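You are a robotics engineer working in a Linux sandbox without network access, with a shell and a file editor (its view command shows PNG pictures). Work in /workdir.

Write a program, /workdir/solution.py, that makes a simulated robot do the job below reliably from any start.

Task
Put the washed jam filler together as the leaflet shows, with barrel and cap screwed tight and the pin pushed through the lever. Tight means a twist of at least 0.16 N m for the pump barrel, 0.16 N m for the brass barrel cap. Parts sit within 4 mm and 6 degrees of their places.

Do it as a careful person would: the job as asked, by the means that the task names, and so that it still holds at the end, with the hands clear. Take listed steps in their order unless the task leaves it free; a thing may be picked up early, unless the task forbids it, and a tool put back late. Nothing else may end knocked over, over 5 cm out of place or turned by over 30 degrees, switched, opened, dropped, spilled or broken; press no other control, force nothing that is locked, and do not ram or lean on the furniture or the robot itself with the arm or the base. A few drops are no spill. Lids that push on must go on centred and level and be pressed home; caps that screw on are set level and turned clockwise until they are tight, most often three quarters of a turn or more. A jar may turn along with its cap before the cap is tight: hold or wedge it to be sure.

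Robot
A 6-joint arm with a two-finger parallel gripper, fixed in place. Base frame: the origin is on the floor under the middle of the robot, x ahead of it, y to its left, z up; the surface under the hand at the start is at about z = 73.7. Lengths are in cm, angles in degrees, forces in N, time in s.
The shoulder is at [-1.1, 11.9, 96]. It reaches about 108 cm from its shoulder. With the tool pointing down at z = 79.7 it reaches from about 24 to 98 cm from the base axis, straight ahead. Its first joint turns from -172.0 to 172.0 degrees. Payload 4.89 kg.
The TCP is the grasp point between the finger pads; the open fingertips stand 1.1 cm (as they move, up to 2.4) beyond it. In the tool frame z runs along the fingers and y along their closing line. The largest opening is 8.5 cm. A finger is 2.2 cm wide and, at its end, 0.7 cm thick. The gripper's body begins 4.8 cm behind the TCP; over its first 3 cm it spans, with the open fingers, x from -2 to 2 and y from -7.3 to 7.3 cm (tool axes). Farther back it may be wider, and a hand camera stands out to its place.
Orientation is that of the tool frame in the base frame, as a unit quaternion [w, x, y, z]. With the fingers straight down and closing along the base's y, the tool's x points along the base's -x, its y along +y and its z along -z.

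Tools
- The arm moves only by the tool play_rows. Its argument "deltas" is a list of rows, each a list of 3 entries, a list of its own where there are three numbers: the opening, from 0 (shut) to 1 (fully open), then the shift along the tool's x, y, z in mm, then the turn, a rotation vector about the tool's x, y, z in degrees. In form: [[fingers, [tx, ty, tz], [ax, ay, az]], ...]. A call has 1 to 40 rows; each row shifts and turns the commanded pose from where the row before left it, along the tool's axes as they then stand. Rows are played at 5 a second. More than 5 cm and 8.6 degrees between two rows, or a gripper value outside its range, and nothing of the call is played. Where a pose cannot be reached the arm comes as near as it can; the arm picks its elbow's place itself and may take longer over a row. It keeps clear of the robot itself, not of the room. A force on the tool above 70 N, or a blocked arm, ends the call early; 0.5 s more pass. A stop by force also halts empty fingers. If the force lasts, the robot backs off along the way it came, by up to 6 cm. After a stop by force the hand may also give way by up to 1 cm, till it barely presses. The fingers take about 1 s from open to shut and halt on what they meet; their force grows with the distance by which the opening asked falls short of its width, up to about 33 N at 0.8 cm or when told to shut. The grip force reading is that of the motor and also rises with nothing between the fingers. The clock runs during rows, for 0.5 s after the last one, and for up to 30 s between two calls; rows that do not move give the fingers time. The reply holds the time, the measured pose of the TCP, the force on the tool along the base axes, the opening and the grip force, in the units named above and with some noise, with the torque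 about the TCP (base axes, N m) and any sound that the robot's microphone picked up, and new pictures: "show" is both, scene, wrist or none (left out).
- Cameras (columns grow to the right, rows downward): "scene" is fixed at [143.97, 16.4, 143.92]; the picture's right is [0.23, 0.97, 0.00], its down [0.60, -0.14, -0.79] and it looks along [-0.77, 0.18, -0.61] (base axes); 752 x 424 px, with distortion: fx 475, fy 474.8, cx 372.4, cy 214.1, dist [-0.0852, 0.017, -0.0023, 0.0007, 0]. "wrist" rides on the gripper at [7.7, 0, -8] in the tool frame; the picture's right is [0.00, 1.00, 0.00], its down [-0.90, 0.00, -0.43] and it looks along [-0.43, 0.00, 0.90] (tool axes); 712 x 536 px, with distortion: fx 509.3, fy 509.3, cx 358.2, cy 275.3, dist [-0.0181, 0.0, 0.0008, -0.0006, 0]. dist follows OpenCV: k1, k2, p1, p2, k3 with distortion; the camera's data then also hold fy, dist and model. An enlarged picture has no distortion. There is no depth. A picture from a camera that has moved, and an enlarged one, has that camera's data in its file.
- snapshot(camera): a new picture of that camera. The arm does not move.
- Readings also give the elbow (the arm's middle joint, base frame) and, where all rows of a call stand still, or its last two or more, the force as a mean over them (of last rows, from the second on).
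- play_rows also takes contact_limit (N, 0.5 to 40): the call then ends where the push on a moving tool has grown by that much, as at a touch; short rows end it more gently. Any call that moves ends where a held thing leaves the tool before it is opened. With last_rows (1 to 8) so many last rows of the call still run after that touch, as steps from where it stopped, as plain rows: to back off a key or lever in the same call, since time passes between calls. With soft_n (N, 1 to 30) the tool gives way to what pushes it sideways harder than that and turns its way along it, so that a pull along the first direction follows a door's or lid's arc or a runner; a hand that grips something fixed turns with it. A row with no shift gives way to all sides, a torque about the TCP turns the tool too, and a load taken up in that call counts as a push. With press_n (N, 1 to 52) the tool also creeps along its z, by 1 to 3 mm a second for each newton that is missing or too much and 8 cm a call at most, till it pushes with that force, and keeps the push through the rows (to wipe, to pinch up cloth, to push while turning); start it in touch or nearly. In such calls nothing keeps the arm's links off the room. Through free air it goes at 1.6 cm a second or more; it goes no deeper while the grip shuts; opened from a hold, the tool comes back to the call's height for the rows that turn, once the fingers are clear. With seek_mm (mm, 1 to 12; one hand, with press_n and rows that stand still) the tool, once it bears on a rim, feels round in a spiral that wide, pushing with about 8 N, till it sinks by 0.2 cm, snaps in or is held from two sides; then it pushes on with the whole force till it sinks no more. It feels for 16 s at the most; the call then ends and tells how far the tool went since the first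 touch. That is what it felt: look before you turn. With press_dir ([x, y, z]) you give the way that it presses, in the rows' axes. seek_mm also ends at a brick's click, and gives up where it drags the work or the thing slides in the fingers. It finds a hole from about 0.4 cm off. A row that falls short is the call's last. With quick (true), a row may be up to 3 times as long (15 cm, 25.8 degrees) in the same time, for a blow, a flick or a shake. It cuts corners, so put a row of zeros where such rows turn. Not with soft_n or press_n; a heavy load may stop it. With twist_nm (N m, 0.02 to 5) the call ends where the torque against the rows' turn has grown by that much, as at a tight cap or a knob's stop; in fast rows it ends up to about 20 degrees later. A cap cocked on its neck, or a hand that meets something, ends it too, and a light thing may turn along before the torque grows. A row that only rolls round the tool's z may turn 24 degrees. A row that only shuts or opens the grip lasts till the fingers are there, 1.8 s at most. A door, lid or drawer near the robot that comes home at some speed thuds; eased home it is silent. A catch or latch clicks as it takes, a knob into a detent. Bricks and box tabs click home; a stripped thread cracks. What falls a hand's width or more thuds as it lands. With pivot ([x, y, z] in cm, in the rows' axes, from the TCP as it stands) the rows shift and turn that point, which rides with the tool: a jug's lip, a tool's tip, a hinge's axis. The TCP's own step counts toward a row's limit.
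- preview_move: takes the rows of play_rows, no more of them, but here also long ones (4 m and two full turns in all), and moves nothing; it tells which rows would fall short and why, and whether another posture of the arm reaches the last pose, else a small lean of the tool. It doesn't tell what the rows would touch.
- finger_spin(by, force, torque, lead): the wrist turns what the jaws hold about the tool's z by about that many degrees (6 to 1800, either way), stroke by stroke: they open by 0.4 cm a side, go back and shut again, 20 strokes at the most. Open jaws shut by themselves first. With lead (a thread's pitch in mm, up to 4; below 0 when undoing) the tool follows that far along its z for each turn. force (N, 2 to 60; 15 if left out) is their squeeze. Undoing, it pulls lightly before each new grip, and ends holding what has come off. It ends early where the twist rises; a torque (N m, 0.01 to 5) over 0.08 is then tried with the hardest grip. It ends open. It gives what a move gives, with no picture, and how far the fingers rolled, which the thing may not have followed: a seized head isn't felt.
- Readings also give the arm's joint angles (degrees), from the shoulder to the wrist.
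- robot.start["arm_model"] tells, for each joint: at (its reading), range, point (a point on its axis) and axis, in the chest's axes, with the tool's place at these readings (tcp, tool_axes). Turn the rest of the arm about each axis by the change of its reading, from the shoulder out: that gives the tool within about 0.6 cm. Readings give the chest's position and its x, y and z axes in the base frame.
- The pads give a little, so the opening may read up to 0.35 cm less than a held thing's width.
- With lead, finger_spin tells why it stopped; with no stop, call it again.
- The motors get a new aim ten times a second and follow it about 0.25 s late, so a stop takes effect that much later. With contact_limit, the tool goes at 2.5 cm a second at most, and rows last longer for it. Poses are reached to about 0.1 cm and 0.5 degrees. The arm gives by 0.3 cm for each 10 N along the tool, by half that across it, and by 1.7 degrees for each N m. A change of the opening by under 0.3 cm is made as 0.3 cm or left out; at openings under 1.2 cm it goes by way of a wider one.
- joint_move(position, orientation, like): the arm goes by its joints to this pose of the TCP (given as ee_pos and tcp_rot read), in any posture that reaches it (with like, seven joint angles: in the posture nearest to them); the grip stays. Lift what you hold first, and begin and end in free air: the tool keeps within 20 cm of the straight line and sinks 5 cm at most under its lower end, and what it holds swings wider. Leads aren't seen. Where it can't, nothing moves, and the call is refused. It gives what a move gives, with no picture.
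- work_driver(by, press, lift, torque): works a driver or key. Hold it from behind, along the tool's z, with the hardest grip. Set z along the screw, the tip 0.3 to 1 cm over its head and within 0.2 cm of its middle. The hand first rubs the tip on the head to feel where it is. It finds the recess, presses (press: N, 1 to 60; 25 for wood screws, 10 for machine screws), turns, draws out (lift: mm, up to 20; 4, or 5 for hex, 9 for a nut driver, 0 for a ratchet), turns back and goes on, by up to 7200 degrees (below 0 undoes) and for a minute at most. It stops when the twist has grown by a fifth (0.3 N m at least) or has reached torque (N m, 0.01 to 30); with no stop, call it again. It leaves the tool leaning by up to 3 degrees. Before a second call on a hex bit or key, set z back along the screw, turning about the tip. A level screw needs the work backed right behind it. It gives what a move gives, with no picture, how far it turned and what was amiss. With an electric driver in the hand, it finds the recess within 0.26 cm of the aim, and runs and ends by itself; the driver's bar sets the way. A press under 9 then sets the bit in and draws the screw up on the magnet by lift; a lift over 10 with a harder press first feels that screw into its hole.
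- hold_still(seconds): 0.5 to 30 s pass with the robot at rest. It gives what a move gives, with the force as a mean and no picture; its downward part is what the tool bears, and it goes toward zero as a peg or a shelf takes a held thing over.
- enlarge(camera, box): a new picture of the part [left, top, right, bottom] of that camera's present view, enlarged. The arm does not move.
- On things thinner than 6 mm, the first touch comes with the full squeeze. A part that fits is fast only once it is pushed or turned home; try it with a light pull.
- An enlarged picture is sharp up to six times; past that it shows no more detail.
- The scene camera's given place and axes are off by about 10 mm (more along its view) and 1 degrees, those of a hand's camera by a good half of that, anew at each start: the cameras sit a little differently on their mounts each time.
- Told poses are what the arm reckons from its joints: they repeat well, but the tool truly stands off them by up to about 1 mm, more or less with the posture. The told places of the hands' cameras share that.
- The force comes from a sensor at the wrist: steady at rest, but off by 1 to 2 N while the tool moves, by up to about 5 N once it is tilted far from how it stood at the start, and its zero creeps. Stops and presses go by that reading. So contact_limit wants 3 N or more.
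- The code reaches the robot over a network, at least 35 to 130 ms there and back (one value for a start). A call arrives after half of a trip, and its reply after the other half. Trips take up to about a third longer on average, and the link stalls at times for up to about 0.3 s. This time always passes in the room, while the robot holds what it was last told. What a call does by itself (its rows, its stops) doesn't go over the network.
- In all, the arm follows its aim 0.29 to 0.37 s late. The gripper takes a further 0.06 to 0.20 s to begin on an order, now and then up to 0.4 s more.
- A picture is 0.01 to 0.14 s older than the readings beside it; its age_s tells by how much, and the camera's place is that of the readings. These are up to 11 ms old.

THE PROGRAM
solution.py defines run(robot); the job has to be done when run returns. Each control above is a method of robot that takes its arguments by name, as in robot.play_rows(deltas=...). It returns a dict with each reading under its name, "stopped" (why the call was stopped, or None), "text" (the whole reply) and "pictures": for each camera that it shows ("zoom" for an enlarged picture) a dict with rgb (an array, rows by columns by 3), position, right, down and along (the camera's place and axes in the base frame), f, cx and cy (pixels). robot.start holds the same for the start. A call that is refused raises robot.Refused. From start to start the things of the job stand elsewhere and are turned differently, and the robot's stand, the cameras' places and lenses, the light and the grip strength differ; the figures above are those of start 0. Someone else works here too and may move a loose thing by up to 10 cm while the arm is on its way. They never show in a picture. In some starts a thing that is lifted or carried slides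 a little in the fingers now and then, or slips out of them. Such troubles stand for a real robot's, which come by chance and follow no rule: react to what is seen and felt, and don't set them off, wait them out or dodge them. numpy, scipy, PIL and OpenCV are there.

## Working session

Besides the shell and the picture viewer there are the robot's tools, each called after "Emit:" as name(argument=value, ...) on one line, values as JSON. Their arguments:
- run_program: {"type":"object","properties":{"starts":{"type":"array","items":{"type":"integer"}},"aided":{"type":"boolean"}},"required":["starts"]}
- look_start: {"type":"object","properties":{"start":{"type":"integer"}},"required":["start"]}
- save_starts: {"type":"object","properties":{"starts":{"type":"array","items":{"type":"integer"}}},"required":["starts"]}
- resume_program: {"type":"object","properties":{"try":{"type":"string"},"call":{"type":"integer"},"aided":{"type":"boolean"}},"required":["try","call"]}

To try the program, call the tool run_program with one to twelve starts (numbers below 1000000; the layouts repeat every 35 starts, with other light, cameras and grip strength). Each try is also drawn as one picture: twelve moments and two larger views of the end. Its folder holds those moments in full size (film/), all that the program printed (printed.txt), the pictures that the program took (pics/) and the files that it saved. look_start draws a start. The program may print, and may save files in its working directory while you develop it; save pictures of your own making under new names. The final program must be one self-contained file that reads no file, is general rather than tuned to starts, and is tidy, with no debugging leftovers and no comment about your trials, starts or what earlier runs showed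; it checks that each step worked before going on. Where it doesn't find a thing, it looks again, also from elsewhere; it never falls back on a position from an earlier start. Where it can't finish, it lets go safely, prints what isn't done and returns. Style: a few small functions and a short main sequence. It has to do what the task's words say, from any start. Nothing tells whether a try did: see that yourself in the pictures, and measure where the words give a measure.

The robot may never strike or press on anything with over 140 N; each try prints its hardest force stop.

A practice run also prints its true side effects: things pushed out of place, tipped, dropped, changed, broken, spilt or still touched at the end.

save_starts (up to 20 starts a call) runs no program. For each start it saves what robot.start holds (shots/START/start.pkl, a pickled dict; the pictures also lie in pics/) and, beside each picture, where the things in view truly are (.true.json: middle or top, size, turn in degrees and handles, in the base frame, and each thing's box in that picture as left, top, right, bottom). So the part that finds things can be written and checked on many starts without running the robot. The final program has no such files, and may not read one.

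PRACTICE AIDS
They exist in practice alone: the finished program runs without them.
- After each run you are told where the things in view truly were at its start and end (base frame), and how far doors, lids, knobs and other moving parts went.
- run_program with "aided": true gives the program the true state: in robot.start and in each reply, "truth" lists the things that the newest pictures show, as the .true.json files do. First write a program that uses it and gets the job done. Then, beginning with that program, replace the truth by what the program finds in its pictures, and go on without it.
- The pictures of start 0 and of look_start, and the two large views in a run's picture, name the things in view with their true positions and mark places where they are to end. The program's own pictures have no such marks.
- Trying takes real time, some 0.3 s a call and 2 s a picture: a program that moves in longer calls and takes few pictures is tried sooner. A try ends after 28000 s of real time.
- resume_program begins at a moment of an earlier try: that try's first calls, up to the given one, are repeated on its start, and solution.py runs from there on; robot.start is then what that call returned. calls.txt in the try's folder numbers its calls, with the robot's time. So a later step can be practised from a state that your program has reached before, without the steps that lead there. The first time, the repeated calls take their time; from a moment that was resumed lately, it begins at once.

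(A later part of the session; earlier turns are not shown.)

View /workdir/v/a.png

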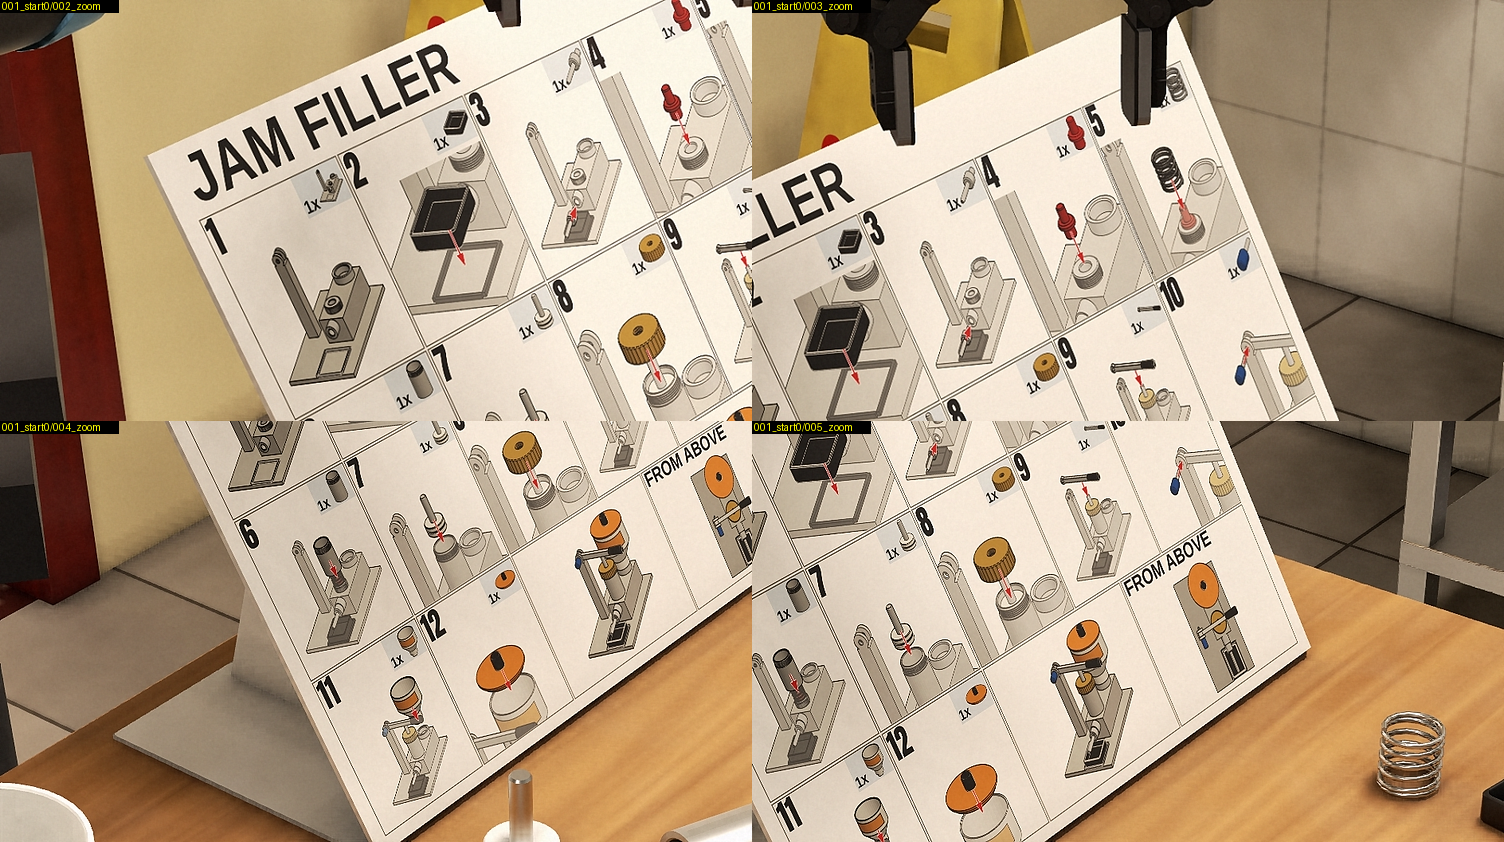

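View /workdir/v/b.png

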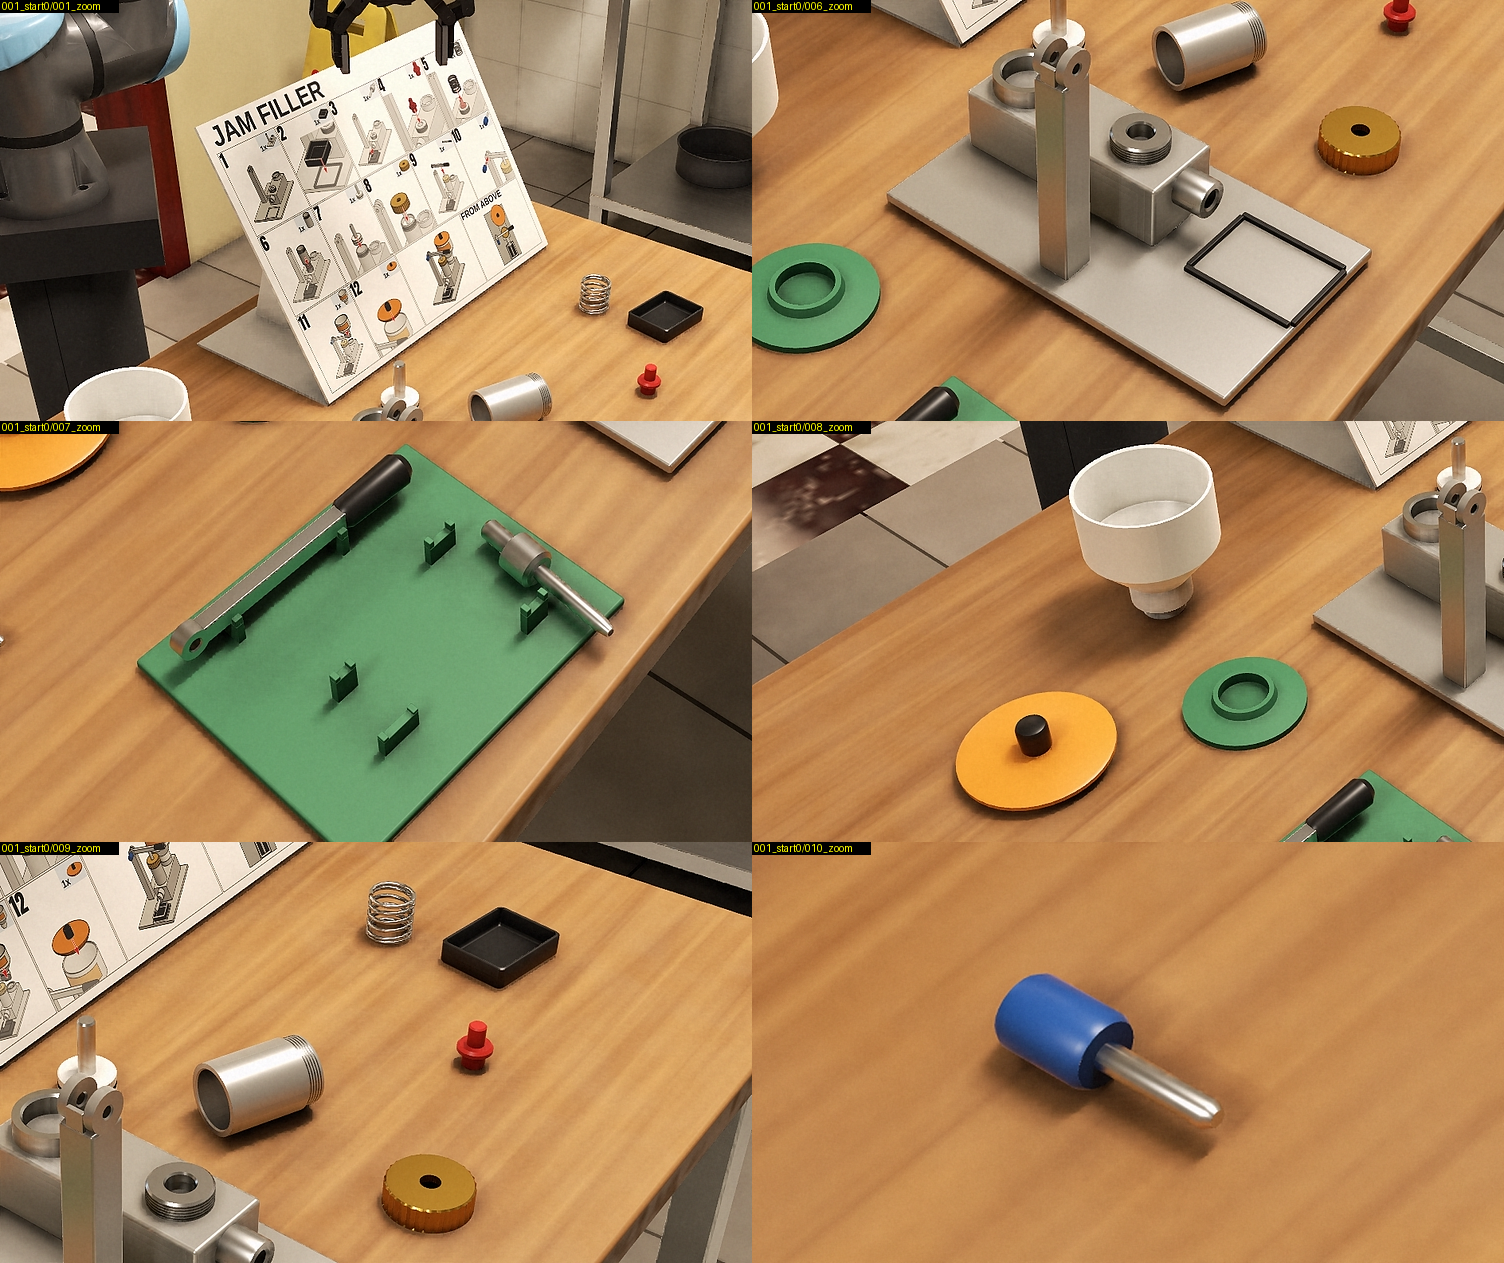

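View /workdir/v/c.png

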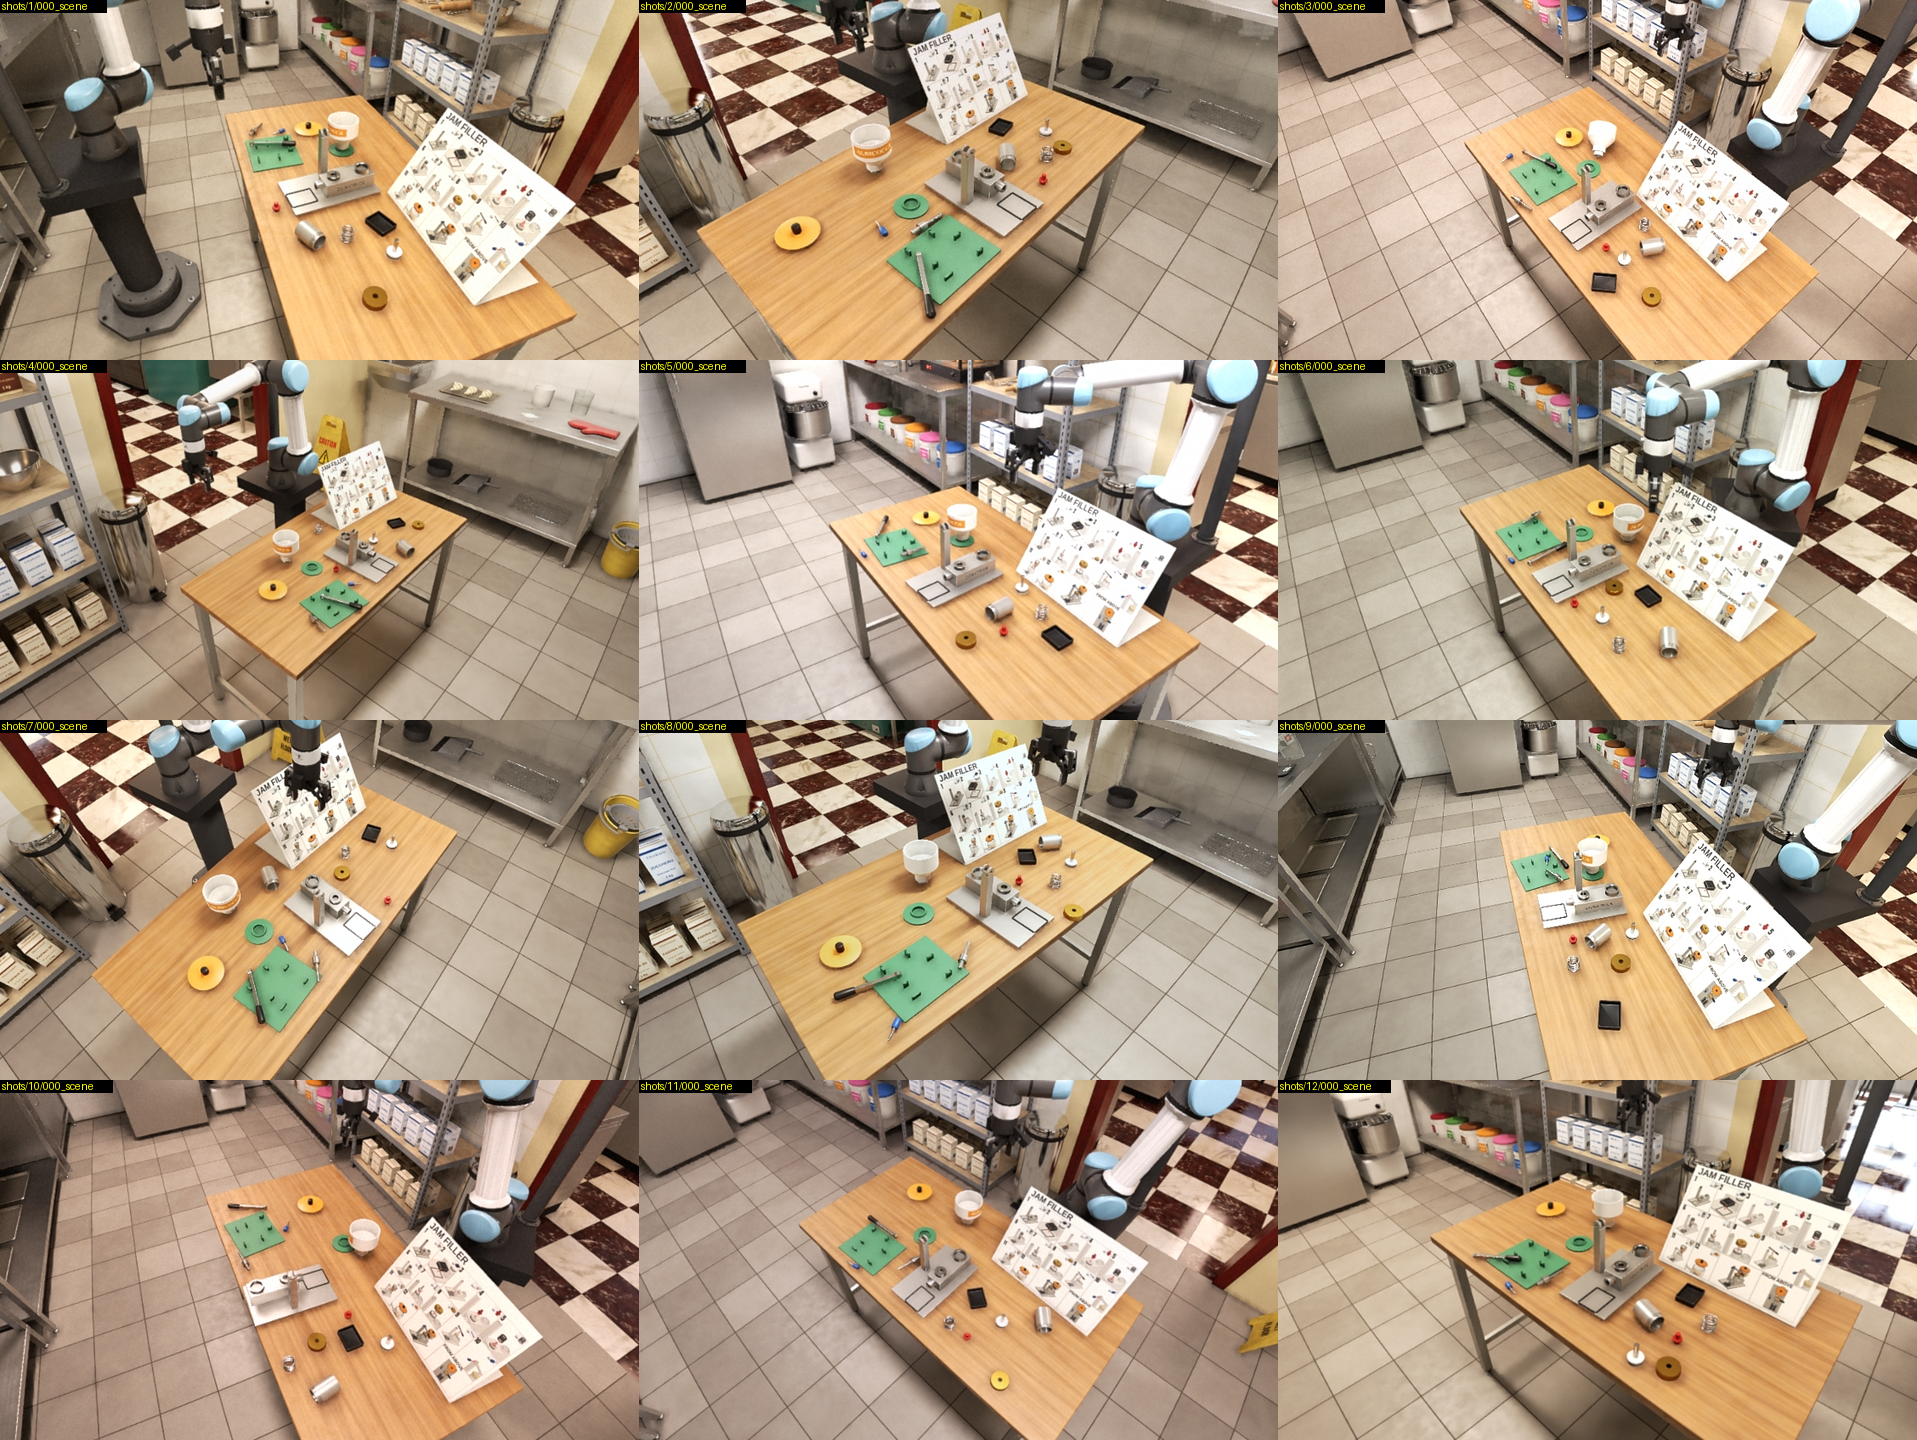

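```bash
cd /workdir; cat > tab.py <<'E'
import json,glob,pickle,numpy as np
D={}
for s in range(35):
    try: t=json.load(open(f'shots/{s}/pics/000_scene.true.json'))['things']
    except: continue
    w=json.load(open(f'shots/{s}/pics/000_wrist.true.json'))['things']
    D[s]={x['name']:x for x in t+w}
if __name__=='__main__':
  for n in D[0]:
    print(n, set(tuple(D[s][n]['size']) for s in D if n in D[s]))
    o=[]
    for s in D:
        if n in D[s]:
            x=D[s][n]; z0=D[s]['jam filler base']['foot_top_z'][0]
            o.append(f"{s}:r{np.hypot(*x['centre'][:2]):.0f} a{np.degrees(np.arctan2(x['centre'][1],x['centre'][0])):.0f} z{x['centre'][2]-z0:.1f} y{x['yaw']:.0f} t{x['tilt']}")
        else: o.append(f'{s}:--')
    print('   ',' | '.join(o))
  for s in D:
    st=pickle.load(open(f'shots/{s}/start.pkl','rb'))
    p=st['pictures']
    print(s,D[s]['jam filler base']['foot_top_z'][0],st['ee_pos'],st['tcp_rot'],st['chest position'],p['scene']['position'],p['scene']['f'],p['wrist']['f'],p['wrist']['rgb'].shape,p['scene']['rgb'].shape)
E
python3 tab.py
```

```text
jam filler base {(16.0, 27.7, 18.3)}
    0:r80 a26 z9.2 y127 t0 | 1:r81 a-32 z9.1 y-91 t0 | 2:r77 a63 z9.2 y178 t0 | 3:r75 a77 z9.2 y-173 t0 | 4:r67 a67 z9.2 y177 t0 | 5:r69 a58 z9.1 y177 t0 | 6:r72 a30 z9.2 y131 t0 | 7:r84 a74 z9.1 y170 t0 | 8:r74 a63 z9.1 y180 t0 | 9:r81 a75 z9.2 y178 t0 | 10:r79 a41 z9.2 y-41 t0 | 11:r69 a70 z9.1 y-178 t0 | 12:r74 a62 z9.2 y177 t0 | 13:r77 a26 z9.2 y133 t0 | 14:r84 a68 z9.1 y-178 t0 | 15:r68 a30 z9.2 y141 t0 | 16:r76 a73 z9.1 y-1 t0 | 17:r71 a72 z9.1 y173 t0 | 18:r73 a64 z9.2 y173 t0 | 19:r79 a66 z9.2 y174 t0
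black drip pan {(5.6, 7.2, 1.8)}
    0:r80 a58 z0.9 y-149 t0 | 1:r98 a-40 z0.9 y-167 t0 | 2:r53 a83 z0.9 y-79 t0 | 3:r85 a94 z0.9 y142 t0 | 4:r60 a96 z0.9 y60 t0 | 5:r55 a93 z0.9 y-97 t0 | 6:r60 a49 z0.9 y41 t0 | 7:r77 a101 z0.9 y-81 t0 | 8:r56 a82 z0.9 y137 t0 | 9:r84 a103 z0.9 y70 t0 | 10:r67 a59 z0.9 y50 t0 | 11:r61 a82 z0.9 y56 t0 | 12:r60 a76 z0.9 y-1 t0 | 13:r79 a43 z0.9 y-144 t0 | 14:r71 a97 z0.9 y159 t0 | 15:r65 a58 z0.9 y-157 t0 | 16:r61 a88 z0.9 y-146 t0 | 17:r65 a96 z0.9 y-63 t0 | 18:r60 a92 z0.9 y84 t0 | 19:r83 a86 z0.9 y-43 t0
filling nozzle {(2.3, 9.6, 2.3)}
    0:r98 a16 z1.7 y121 t11 | 1:r58 a-1 z1.1 y135 t0 | 2:r84 a51 z1.2 y-95 t11 | 3:r98 a70 z1.2 y-70 t0 | 4:r96 a47 z1.1 y-17 t101 | 5:r83 a47 z1.7 y-5 t11 | 6:r85 a7 z1.8 y151 t11 | 7:r95 a65 z1.1 y128 t0 | 8:r89 a53 z1.1 y-62 t34 | 9:r92 a65 z1.7 y118 t11 | 10:r93 a30 z1.2 y56 t0 | 11:r76 a62 z1.1 y174 t0 | 12:r90 a57 z1.2 y-10 t0 | 13:r77 a13 z1.2 y3 t11 | 14:r60 a61 z1.1 y16 t0 | 15:r90 a11 z1.7 y20 t11 | 16:r102 a63 z1.1 y-97 t0 | 17:r98 a66 z1.1 y70 t0 | 18:r85 a55 z1.2 y77 t0 | 19:r61 a59 z1.2 y-71 t0
red valve {(2.4, 2.4, 3.2)}
    0:r82 a48 z1.6 y-129 t0 | 1:r69 a-42 z1.6 y-97 t0 | 2:r80 a75 z1.6 y-89 t0 | 3:r78 a87 z1.6 y137 t0 | 4:r69 a57 z1.6 y110 t0 | 5:r65 a83 z1.6 y-94 t0 | 6:r80 a40 z1.6 y112 t0 | 7:r94 a84 z1.6 y-141 t0 | 8:r66 a72 z1.6 y60 t0 | 9:r84 a85 z1.6 y88 t0 | 10:r64 a53 z1.6 y3 t0 | 11:r73 a89 z1.6 y78 t0 | 12:r75 a83 z1.6 y-138 t0 | 13:r94 a31 z1.6 y-2 t0 | 14:r88 a89 z1.6 y137 t0 | 15:r82 a47 z1.6 y131 t0 | 16:r87 a66 z1.6 y-176 t0 | 17:r73 a84 z1.6 y73 t0 | 18:r71 a77 z1.6 y-133 t0 | 19:r88 a76 z1.6 y43 t0
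pump spring {(3.7, 3.7, 3.6)}
    0:r72 a58 z1.8 y-99 t0 | 1:r91 a-45 z1.8 y135 t0 | 2:r73 a82 z1.8 y-77 t0 | 3:r63 a86 z1.8 y154 t0 | 4:r41 a59 z1.8 y53 t0 | 5:r52 a83 z1.8 y-130 t0 | 6:r81 a54 z1.8 y62 t0 | 7:r72 a91 z1.8 y146 t0 | 8:r72 a80 z1.8 y-23 t0 | 9:r86 a91 z1.8 y-85 t0 | 10:r87 a57 z1.8 y-41 t0 | 11:r74 a84 z1.8 y-176 t0 | 12:r66 a85 z1.8 y-108 t0 | 13:r73 a38 z1.8 y52 t0 | 14:r81 a82 z1.8 y-111 t0 | 15:r75 a60 z1.8 y85 t0 | 16:r96 a78 z1.8 y124 t0 | 17:r64 a88 z1.8 y-91 t0 | 18:r79 a81 z1.8 y44 t0 | 19:r86 a80 z1.8 y97 t0
white piston {(3.9, 3.9, 5.7)}
    0:r62 a34 z2.8 y46 t0 | 1:r103 a-46 z2.8 y49 t0 | 2:r65 a90 z2.9 y-41 t0 | 3:r75 a92 z2.9 y86 t0 | 4:r60 a79 z2.8 y-5 t0 | 5:r50 a68 z2.8 y149 t0 | 6:r77 a47 z2.9 y114 t0 | 7:r85 a99 z2.8 y-148 t0 | 8:r68 a90 z2.8 y-161 t0 | 9:r66 a86 z2.9 y-115 t0 | 10:r60 a66 z2.8 y-162 t0 | 11:r61 a93 z2.8 y107 t0 | 12:r86 a80 z2.9 y-19 t0 | 13:r85 a49 z2.9 y62 t0 | 14:r88 a83 z2.8 y-116 t0 | 15:r60 a50 z2.9 y-110 t0 | 16:r70 a91 z2.8 y-72 t0 | 17:r75 a96 z2.8 y-123 t0 | 18:r66 a82 z2.9 y-47 t0 | 19:r65 a75 z2.8 y-177 t0
pump lever {(16.4, 2.1, 2.1)}
    0:r92 a9 z2.6 y125 t0 | 1:r62 a-14 z2.2 y-16 t7 | 2:r101 a50 z1.3 y55 t2 | 3:r92 a57 z1.3 y-157 t3 | 4:r88 a54 z1.6 y106 t1 | 5:r99 a37 z1.3 y-46 t2 | 6:r80 a21 z1.0 y-131 t1 | 7:r95 a53 z1.5 y50 t12 | 8:r98 a39 z1.3 y-21 t2 | 9:r94 a58 z1.0 y-167 t1 | 10:r98 a13 z1.0 y23 t1 | 11:r85 a49 z0.9 y5 t1 | 12:r105 a48 z1.3 y-156 t92 | 13:r104 a8 z1.3 y-5 t2 | 14:r103 a47 z1.3 y155 t3 | 15:r65 a-1 z1.0 y-42 t1 | 16:r96 a51 z1.3 y-10 t2 | 17:r97 a53 z1.2 y4 t2 | 18:r92 a42 z0.8 y-164 t90 | 19:r107 a43 z1.0 y47 t1
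pivot pin {(1.6, 5.4, 1.6)}
    0:r89 a-2 z0.8 y-43 t11 | 1:r66 a-5 z0.8 y104 t11 | 2:r84 a44 z0.8 y165 t11 | 3:r104 a57 z0.8 y16 t11 | 4:r79 a60 z0.8 y43 t34 | 5:r101 a47 z0.8 y-96 t11 | 6:r93 a21 z0.8 y-134 t11 | 7:r84 a62 z0.8 y-29 t11 | 8:r109 a44 z0.8 y-62 t34 | 9:r97 a60 z1.4 y82 t11 | 10:r80 a18 z0.8 y12 t169 | 11:r96 a59 z0.8 y-74 t26 | 12:r102 a57 z0.8 y71 t11 | 13:r95 a2 z0.8 y86 t11 | 14:r106 a54 z1.3 y117 t11 | 15:r82 a22 z0.8 y-69 t11 | 16:r81 a63 z0.8 y-152 t32 | 17:r66 a51 z0.8 y-122 t12 | 18:r83 a46 z0.8 y-71 t11 | 19:r98 a62 z0.8 y-82 t11
jam hopper {(10.4, 10.4, 12.0)}
    0:r62 a8 z6.0 y-87 t0 | 1:r86 a-17 z6.5 y-87 t0 | 2:r61 a40 z6.0 y153 t0 | 3:r69 a52 z4.3 y49 t63 | 4:r59 a40 z6.0 y86 t0 | 5:r67 a38 z6.5 y169 t0 | 6:r51 a19 z6.0 y-107 t0 | 7:r64 a53 z6.0 y149 t0 | 8:r57 a45 z6.0 y-22 t0 | 9:r79 a62 z6.5 y-179 t0 | 10:r51 a28 z6.0 y83 t0 | 11:r51 a46 z6.0 y-67 t0 | 12:r68 a38 z6.0 y84 t0 | 13:r66 a-1 z6.0 y-121 t0 | 14:r63 a49 z6.0 y-174 t0 | 15:r66 a12 z6.5 y129 t0 | 16:r71 a54 z6.0 y21 t0 | 17:r74 a55 z6.5 y168 t0 | 18:r58 a43 z6.0 y142 t0 | 19:r74 a48 z6.5 y180 t0
orange hopper lid {(10.8, 10.8, 3.3)}
    0:r75 a-0 z1.7 y137 t0 | 1:r78 a-6 z1.6 y-88 t0 | 2:r88 a31 z1.7 y-166 t0 | 3:r82 a49 z1.7 y109 t0 | 4:r78 a36 z1.7 y-135 t0 | 5:r85 a30 z1.6 y4 t0 | 6:r60 a-1 z1.7 y-72 t0 | 7:r84 a45 z1.6 y55 t0 | 8:r89 a33 z1.6 y-172 t0 | 9:r83 a47 z1.7 y-121 t0 | 10:r74 a7 z1.7 y112 t0 | 11:r73 a33 z1.6 y161 t0 | 12:r90 a30 z1.7 y179 t0 | 13:r86 a-3 z1.7 y-149 t0 | 14:r77 a40 z1.6 y-92 t0 | 15:r74 a2 z1.7 y133 t0 | 16:r82 a43 z1.6 y-119 t0 | 17:r77 a36 z1.6 y172 t0 | 18:r82 a37 z1.7 y-21 t0 | 19:r82 a39 z1.7 y87 t0
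pump barrel {(4.9, 4.9, 7.0)}
    0:r73 a38 z2.5 y106 t90 | 1:r82 a-48 z2.4 y-72 t90 | 2:r68 a73 z2.5 y41 t90 | 3:r66 a94 z2.5 y-111 t90 | 4:r74 a83 z2.5 y-110 t90 | 5:r62 a76 z2.4 y87 t90 | 6:r72 a62 z2.5 y93 t90 | 7:r61 a68 z2.4 y53 t90 | 8:r57 a93 z2.4 y146 t90 | 9:r77 a86 z2.5 y120 t90 | 10:r83 a65 z2.5 y60 t90 | 11:r53 a104 z2.4 y133 t90 | 12:r75 a76 z2.5 y156 t90 | 13:r77 a58 z2.5 y10 t90 | 14:r71 a81 z2.4 y-175 t90 | 15:r52 a45 z2.5 y-30 t90 | 16:r91 a87 z2.4 y-150 t90 | 17:r83 a89 z2.4 y31 t90 | 18:r58 a78 z2.5 y-72 t90 | 19:r80 a76 z2.5 y158 t90
brass barrel cap {(5.6, 5.6, 1.7)}
    0:r86 a38 z0.9 y-33 t0 | 1:r103 a-54 z0.8 y171 t0 | 2:r73 a88 z0.9 y103 t0 | 3:r77 a103 z0.9 y-29 t0 | 4:r70 a100 z0.9 y86 t0 | 5:r76 a80 z0.8 y-72 t0 | 6:r66 a40 z0.9 y-138 t0 | 7:r76 a85 z0.8 y-10 t0 | 8:r84 a76 z0.8 y-43 t0 | 9:r73 a94 z0.9 y119 t0 | 10:r77 a56 z0.9 y-12 t0 | 11:r78 a101 z0.8 y6 t0 | 12:r83 a85 z0.9 y-178 t0 | 13:r64 a37 z0.9 y134 t0 | 14:r82 a90 z0.8 y-162 t0 | 15:r68 a45 z0.9 y78 t0 | 16:r82 a89 z0.8 y102 t0 | 17:r84 a102 z0.8 y9 t0 | 18:r71 a93 z0.9 y-142 t0 | 19:r78 a94 z0.9 y126 t0
jam filler leaflet {(42.0, 19.3, 26.5)}
    0:r48 a52 z13.3 y130 t0 | 1:-- | 2:-- | 3:-- | 4:-- | 5:r34 a82 z13.2 y173 t0 | 6:r44 a59 z13.3 y136 t0 | 7:r54 a98 z13.3 y170 t0 | 8:r36 a83 z13.2 y177 t0 | 9:-- | 10:-- | 11:r36 a98 z13.2 y178 t0 | 12:-- | 13:r44 a53 z13.3 y141 t0 | 14:r48 a89 z13.2 y179 t0 | 15:r40 a60 z13.3 y132 t0 | 16:-- | 17:-- | 18:-- | 19:r47 a87 z13.3 y178 t0
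0 73.7 [41.65, 36.79, 106.7] [0.0, 0.0, 1.0, 0.0] [-0.01, -0.01, 96.0] [143.97  16.4  143.92] 475.0 509.3 (536, 712, 3) (424, 752, 3)
1 74.7 [41.03, -34.85, 108.98] [0.0, 0.0, 1.0, 0.0] [-0.01, 0.01, 96.0] [  29.87 -119.86  146.78] 427.1 509.3 (536, 712, 3) (424, 752, 3)
2 74.4 [41.78, 28.39, 106.94] [0.0, 0.0, 1.0, 0.0] [0.0, 0.01, 96.01] [ 99.25 118.13 149.53] 493.0 509.3 (536, 712, 3) (424, 752, 3)
3 74.1 [45.57, 23.06, 105.91] [0.002, 0.0, 1.0, -0.001] [-0.01, 0.0, 96.0] [-52.47 117.71 182.94] 477.3 509.3 (536, 712, 3) (424, 752, 3)
4 73.0 [62.61, 10.78, 106.59] [0.0, 0.001, 1.0, 0.0] [-0.01, 0.01, 96.0] [150.26 134.65 189.42] 525.8 509.3 (536, 712, 3) (424, 752, 3)
5 73.7 [27.53, 39.46, 107.67] [0.001, 0.0, 1.0, 0.0] [0.0, -0.01, 96.0] [-52.11 131.9  160.23] 525.8 509.3 (536, 712, 3) (424, 752, 3)
6 74.1 [40.91, 39.2, 106.3] [0.002, -0.001, 1.0, -0.001] [-0.01, 0.0, 96.01] [ 42.24 141.57 172.26] 525.8 509.3 (536, 712, 3) (424, 752, 3)
7 73.8 [7.25, 62.39, 100.65] [0.0, 0.0, 1.0, 0.0] [-0.01, -0.0, 96.0] [ 73.94 109.24 171.71] 422.9 509.3 (536, 712, 3) (424, 752, 3)
8 74.3 [6.0, 58.0, 103.57] [0.001, 0.001, 1.0, 0.0] [-0.01, -0.02, 95.98] [ 96.69 114.05 148.3 ] 441.4 509.3 (536, 712, 3) (424, 752, 3)
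9 74.1 [37.25, 25.58, 104.34] [0.0, -0.001, 1.0, 0.0] [-0.02, -0.0, 96.0] [-51.01  95.82 147.61] 368.0 509.3 (536, 712, 3) (424, 752, 3)
10 73.0 [64.07, -5.39, 99.87] [0.0, 0.0, 1.0, 0.0] [0.01, 0.01, 96.0] [ 23.64 103.8  161.75] 387.6 509.3 (536, 712, 3) (424, 752, 3)
11 73.9 [26.39, 34.54, 108.18] [0.0, 0.001, 1.0, 0.001] [0.0, -0.02, 96.0] [-24.74 106.34 171.32] 386.7 509.3 (536, 712, 3) (424, 752, 3)
12 74.0 [55.79, 25.78, 104.83] [0.0, 0.0, 1.0, 0.0] [-0.02, 0.01, 96.01] [-11.67 132.71 142.22] 443.8 509.3 (536, 712, 3) (424, 752, 3)
13 73.8 [40.31, 22.26, 105.35] [0.0, 0.0, 1.0, 0.0] [-0.0, -0.01, 95.99] [ 20.64 109.76 140.81] 435.1 509.3 (536, 712, 3) (424, 752, 3)
14 74.1 [8.54, 49.22, 111.02] [0.0, 0.0, 1.0, 0.0] [0.01, 0.01, 95.98] [-77.28 161.81 193.5 ] 525.8 509.3 (536, 712, 3) (424, 752, 3)
15 73.6 [37.75, 9.02, 105.88] [0.0, 0.001, 1.0, 0.0] [-0.02, -0.0, 96.01] [172.67  34.42 155.69] 525.8 509.3 (536, 712, 3) (424, 752, 3)
16 74.8 [52.78, 18.76, 106.19] [0.0, 0.0, 1.0, 0.0] [0.0, 0.0, 96.0] [ 93.4  110.41 141.75] 477.2 509.3 (536, 712, 3) (424, 752, 3)
17 74.8 [47.41, 23.59, 107.11] [0.0, 0.0, 1.0, 0.0] [0.0, 0.01, 96.01] [-111.09  128.46  189.32] 525.8 509.3 (536, 712, 3) (424, 752, 3)
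18 73.2 [42.63, 45.69, 104.06] [0.0, 0.0, 1.0, 0.0] [0.01, -0.0, 96.0] [-38.1   84.95 151.23] 391.5 509.3 (536, 712, 3) (424, 752, 3)
19 73.8 [4.32, 51.83, 109.21] [0.0, 0.0, 1.0, 0.001] [-0.0, -0.01, 95.99] [-34.67 114.44 200.41] 509.7 509.3 (536, 712, 3) (424, 752, 3)
```

View /workdir/runs/001_start0/film.png

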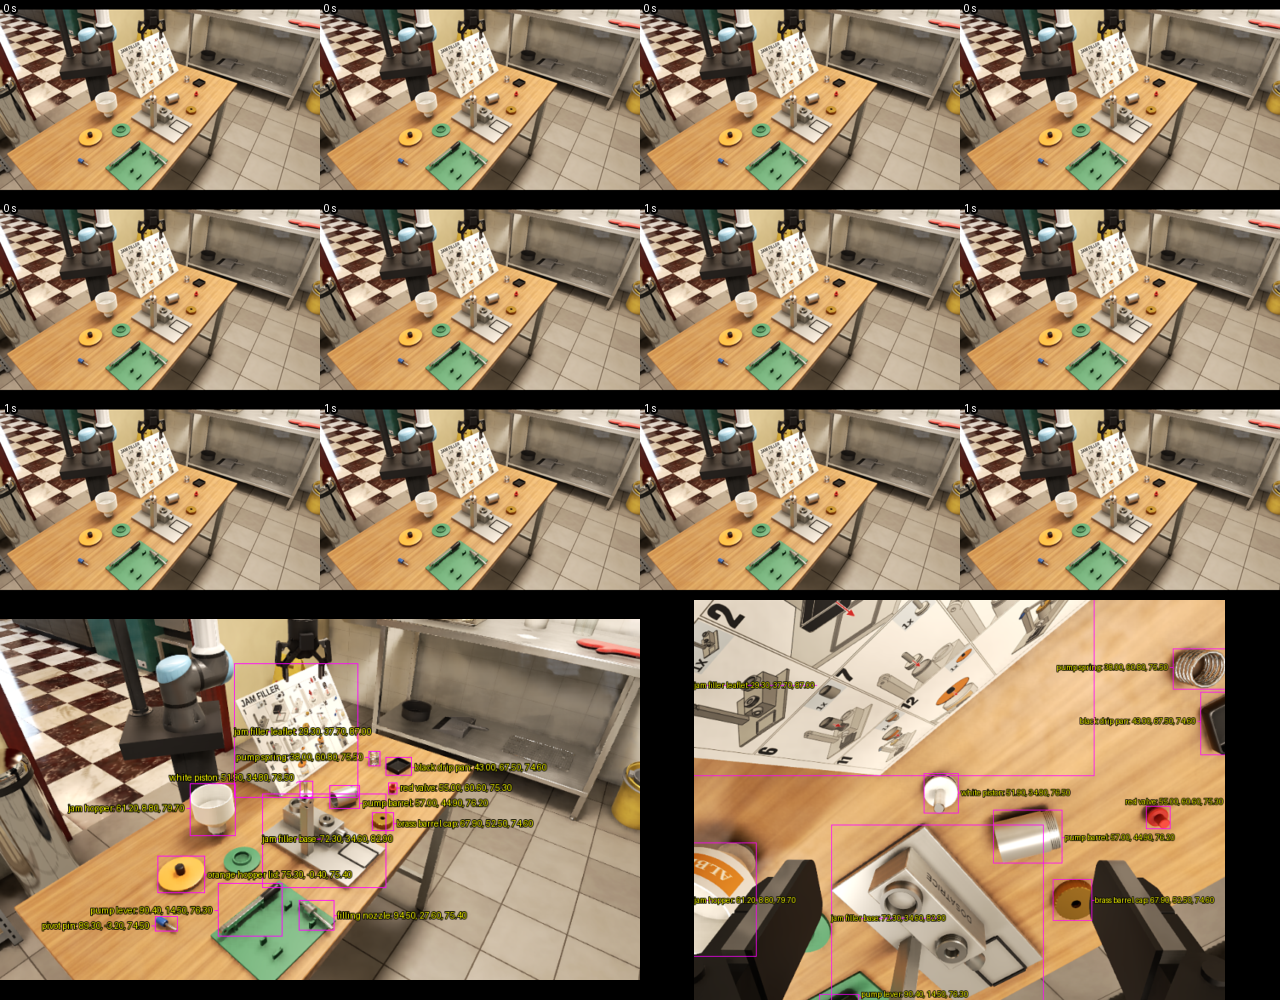

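```bash
cd /workdir; python3 -c "
import pickle
for s in (0,1,2,7):
    st=pickle.load(open(f'shots/{s}/start.pkl','rb'))
    print(st['arm_model']); print({k:v for k,v in st['pictures']['wrist'].items() if k!='rgb'}, st['ee_pos']);print({k:v for k,v in st['pictures']['scene'].items() if k!='rgb'})
"; python3 -c "import matplotlib; print(matplotlib.__version__)"; pip list 2>/dev/null; which gcc g++ cc; lscpu | head -20
```

```text
{'at': [30.73, 1.36, 0.0, 99.78, 101.09, 89.99, 30.75], 'range': [[-170.0, 170.0], [-95.0, 112.0], [0.0, 0.0], [2.0, 164.0], [-66.0, 273.0], [-170.0, 170.0], [-175.0, 175.0]], 'point': [[6.0, 0.0, 0.0], [-1.05, 11.86, 0.0], [-1.05, 11.86, 0.0], [6.51, 1.12, 42.49], [39.57, 20.77, 34.92], [33.08, 31.68, 34.92], [41.67, 36.79, 24.91]], 'axis': [[0.0, 0.0, 1.0], [-0.5109, 0.8596, 0.0], [0.0, 0.0, 0.0], [-0.5109, 0.8596, 0.0], [0.5109, -0.8596, 0.0], [-0.8596, -0.5109, 0.0008], [-0.0008, -0.0002, -1.0]], 'slides': [False, False, False, False, False, False, False], 'tcp': [41.66, 36.79, 10.7], 'tool_axes': [[-1.0, 0.0003, 0.0008], [0.0003, 1.0, -0.0002], [-0.0008, -0.0002, -1.0]]}
{'position': array([ 34.01,  36.78, 114.65]), 'right': array([-3.e-04,  1.e+00, -1.e-04]), 'down': array([9.030e-01, 3.000e-04, 4.297e-01]), 'along': array([ 4.297e-01,  1.000e-04, -9.030e-01]), 'f': 509.3, 'cx': 358.2, 'cy': 275.3, 'fy': 509.3, 'dist': array([-0.0181,  0.    ,  0.0008, -0.0006,  0.    ]), 'model': 'radial', 'age_s': 0.041} [41.65, 36.79, 106.7]
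{'position': array([143.97,  16.4 , 143.92]), 'right': array([0.2338, 0.9723, 0.    ]), 'down': array([ 0.5975, -0.1437, -0.7889]), 'along': array([-0.7671,  0.1845, -0.6145]), 'f': 475.0, 'cx': 372.4, 'cy': 214.1, 'fy': 474.8, 'dist': array([-0.0852,  0.017 , -0.0023,  0.0007,  0.    ]), 'model': 'radial', 'age_s': 0.114}
{'at': [-60.58, -1.72, 0.0, 99.48, 97.75, 90.0, -60.59], 'range': [[-170.0, 170.0], [-95.0, 112.0], [0.0, 0.0], [2.0, 164.0], [-66.0, 273.0], [-170.0, 170.0], [-175.0, 175.0]], 'point': [[6.0, 0.0, 0.0], [18.02, 6.78, 0.0], [18.02, 6.78, 0.0], [5.98, 1.45, 42.48], [25.07, -32.38, 37.18], [36.13, -26.14, 37.18], [41.04, -34.85, 27.18]], 'axis': [[0.0, 0.0, 1.0], [0.871, 0.4913, 0.0], [0.0, 0.0, 0.0], [0.871, 0.4913, 0.0], [-0.871, -0.4913, 0.0], [-0.4913, 0.871, 0.0003], [-0.0001, 0.0003, -1.0]], 'slides': [False, False, False, False, False, False, False], 'tcp': [41.04, -34.84, 12.98], 'tool_axes': [[-1.0, -0.0003, 0.0001], [-0.0003, 1.0, 0.0003], [-0.0001, 0.0003, -1.0]]}
{'position': array([ 33.36, -34.86, 116.91]), 'right': array([1.e-03, 1.e+00, 1.e-04]), 'down': array([ 0.9035, -0.001 ,  0.4286]), 'along': array([ 4.286e-01, -4.000e-04, -9.035e-01]), 'f': 509.3, 'cx': 358.2, 'cy': 275.3, 'fy': 509.3, 'dist': array([-0.0181,  0.    ,  0.0008, -0.0006,  0.    ]), 'model': 'radial', 'age_s': 0.044} [41.03, -34.85, 108.98]
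{'position': array([  29.87, -119.86,  146.78]), 'right': array([ 0.9008, -0.4342,  0.    ]), 'down': array([-0.2699, -0.5598, -0.7835]), 'along': array([ 0.3402,  0.7058, -0.6214]), 'f': 427.1, 'cx': 372.4, 'cy': 214.1, 'fy': 426.9, 'dist': array([-0.0852,  0.017 , -0.0023,  0.0007,  0.    ]), 'model': 'radial', 'age_s': 0.094}
{'at': [21.38, -6.61, 0.0, 107.0, 100.37, 89.96, 21.36], 'range': [[-170.0, 170.0], [-95.0, 112.0], [0.0, 0.0], [2.0, 164.0], [-66.0, 273.0], [-170.0, 170.0], [-175.0, 175.0]], 'point': [[6.0, 0.0, 0.0], [0.97, 12.85, 0.0], [0.97, 12.85, 0.0], [1.19, -1.13, 42.22], [37.09, 12.92, 35.15], [32.46, 24.75, 35.15], [41.77, 28.4, 25.15]], 'axis': [[0.0, 0.0, 1.0], [-0.3645, 0.9312, 0.0], [0.0, 0.0, 0.0], [-0.3645, 0.9312, 0.0], [0.3645, -0.9312, 0.0], [-0.9312, -0.3645, 0.0002], [-0.0004, 0.0006, -1.0]], 'slides': [False, False, False, False, False, False, False], 'tcp': [41.77, 28.41, 10.94], 'tool_axes': [[-1.0, -0.0002, 0.0004], [-0.0002, 1.0, 0.0006], [-0.0004, 0.0006, -1.0]]}
{'position': array([ 34.12,  28.37, 114.91]), 'right': array([-2.e-04,  1.e+00,  4.e-04]), 'down': array([9.029e-01, 1.000e-04, 4.299e-01]), 'along': array([ 4.299e-01,  4.000e-04, -9.029e-01]), 'f': 509.3, 'cx': 358.2, 'cy': 275.3, 'fy': 509.3, 'dist': array([-0.0181,  0.    ,  0.0008, -0.0006,  0.    ]), 'model': 'radial', 'age_s': 0.045} [41.78, 28.39, 106.94]
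{'position': array([ 99.25, 118.13, 149.53]), 'right': array([-0.6757,  0.7371,  0.    ]), 'down': array([ 0.4703,  0.4311, -0.77  ]), 'along': array([-0.5676, -0.5203, -0.638 ]), 'f': 493.0, 'cx': 372.4, 'cy': 214.1, 'fy': 492.8, 'dist': array([-0.0852,  0.017 , -0.0023,  0.0007,  0.    ]), 'model': 'radial', 'age_s': 0.039}
{'at': [76.45, 18.45, 0.0, 88.53, 106.98, 90.0, 76.45], 'range': [[-170.0, 170.0], [-95.0, 112.0], [0.0, 0.0], [2.0, 164.0], [-66.0, 273.0], [-170.0, 170.0], [-175.0, 175.0]], 'point': [[6.0, 0.0, 0.0], [-7.42, 3.23, 0.0], [-7.42, 3.23, 0.0], [8.47, 13.24, 40.31], [17.26, 49.69, 28.86], [4.91, 52.66, 28.86], [7.25, 62.38, 18.86]], 'axis': [[0.0, 0.0, 1.0], [-0.9722, 0.2343, 0.0], [0.0, 0.0, 0.0], [-0.9722, 0.2343, 0.0], [0.9722, -0.2343, 0.0], [-0.2343, -0.9722, 0.0], [0.0001, -0.0001, -1.0]], 'slides': [False, False, False, False, False, False, False], 'tcp': [7.26, 62.38, 4.66], 'tool_axes': [[-1.0, 0.0, -0.0001], [0.0, 1.0, -0.0001], [0.0001, -0.0001, -1.0]]}
{'position': array([ -0.43,  62.35, 108.6 ]), 'right': array([2.e-04, 1.e+00, 0.e+00]), 'down': array([ 9.028e-01, -2.000e-04,  4.300e-01]), 'along': array([ 0.43  , -0.    , -0.9028]), 'f': 509.3, 'cx': 358.2, 'cy': 275.3, 'fy': 509.3, 'dist': array([-0.0181,  0.    ,  0.0008, -0.0006,  0.    ]), 'model': 'radial', 'age_s': 0.1} [7.25, 62.39, 100.65]
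{'position': array([ 73.94, 109.24, 171.71]), 'right': array([-0.527 ,  0.8499,  0.    ]), 'down': array([ 0.7118,  0.4414, -0.5465]), 'along': array([-0.4644, -0.288 , -0.8375]), 'f': 422.9, 'cx': 372.4, 'cy': 214.1, 'fy': 422.8, 'dist': array([-0.0852,  0.017 , -0.0023,  0.0007,  0.    ]), 'model': 'radial', 'age_s': 0.096}Traceback (most recent call last):
  File "<string>", line 1, in <module>
    import matplotlib; print(matplotlib.__version__)
    ^^^^^^^^^^^^^^^^^
ModuleNotFoundError: No module named 'matplotlib'
which: no gcc in (/usr/local/sbin:/usr/local/bin:/usr/sbin:/usr/bin:/sbin:/bin)
which: no g++ in (/usr/local/sbin:/usr/local/bin:/usr/sbin:/usr/bin:/sbin:/bin)
which: no cc in (/usr/local/sbin:/usr/local/bin:/usr/sbin:/usr/bin:/sbin:/bin)
bash: lscpu: command not found
```

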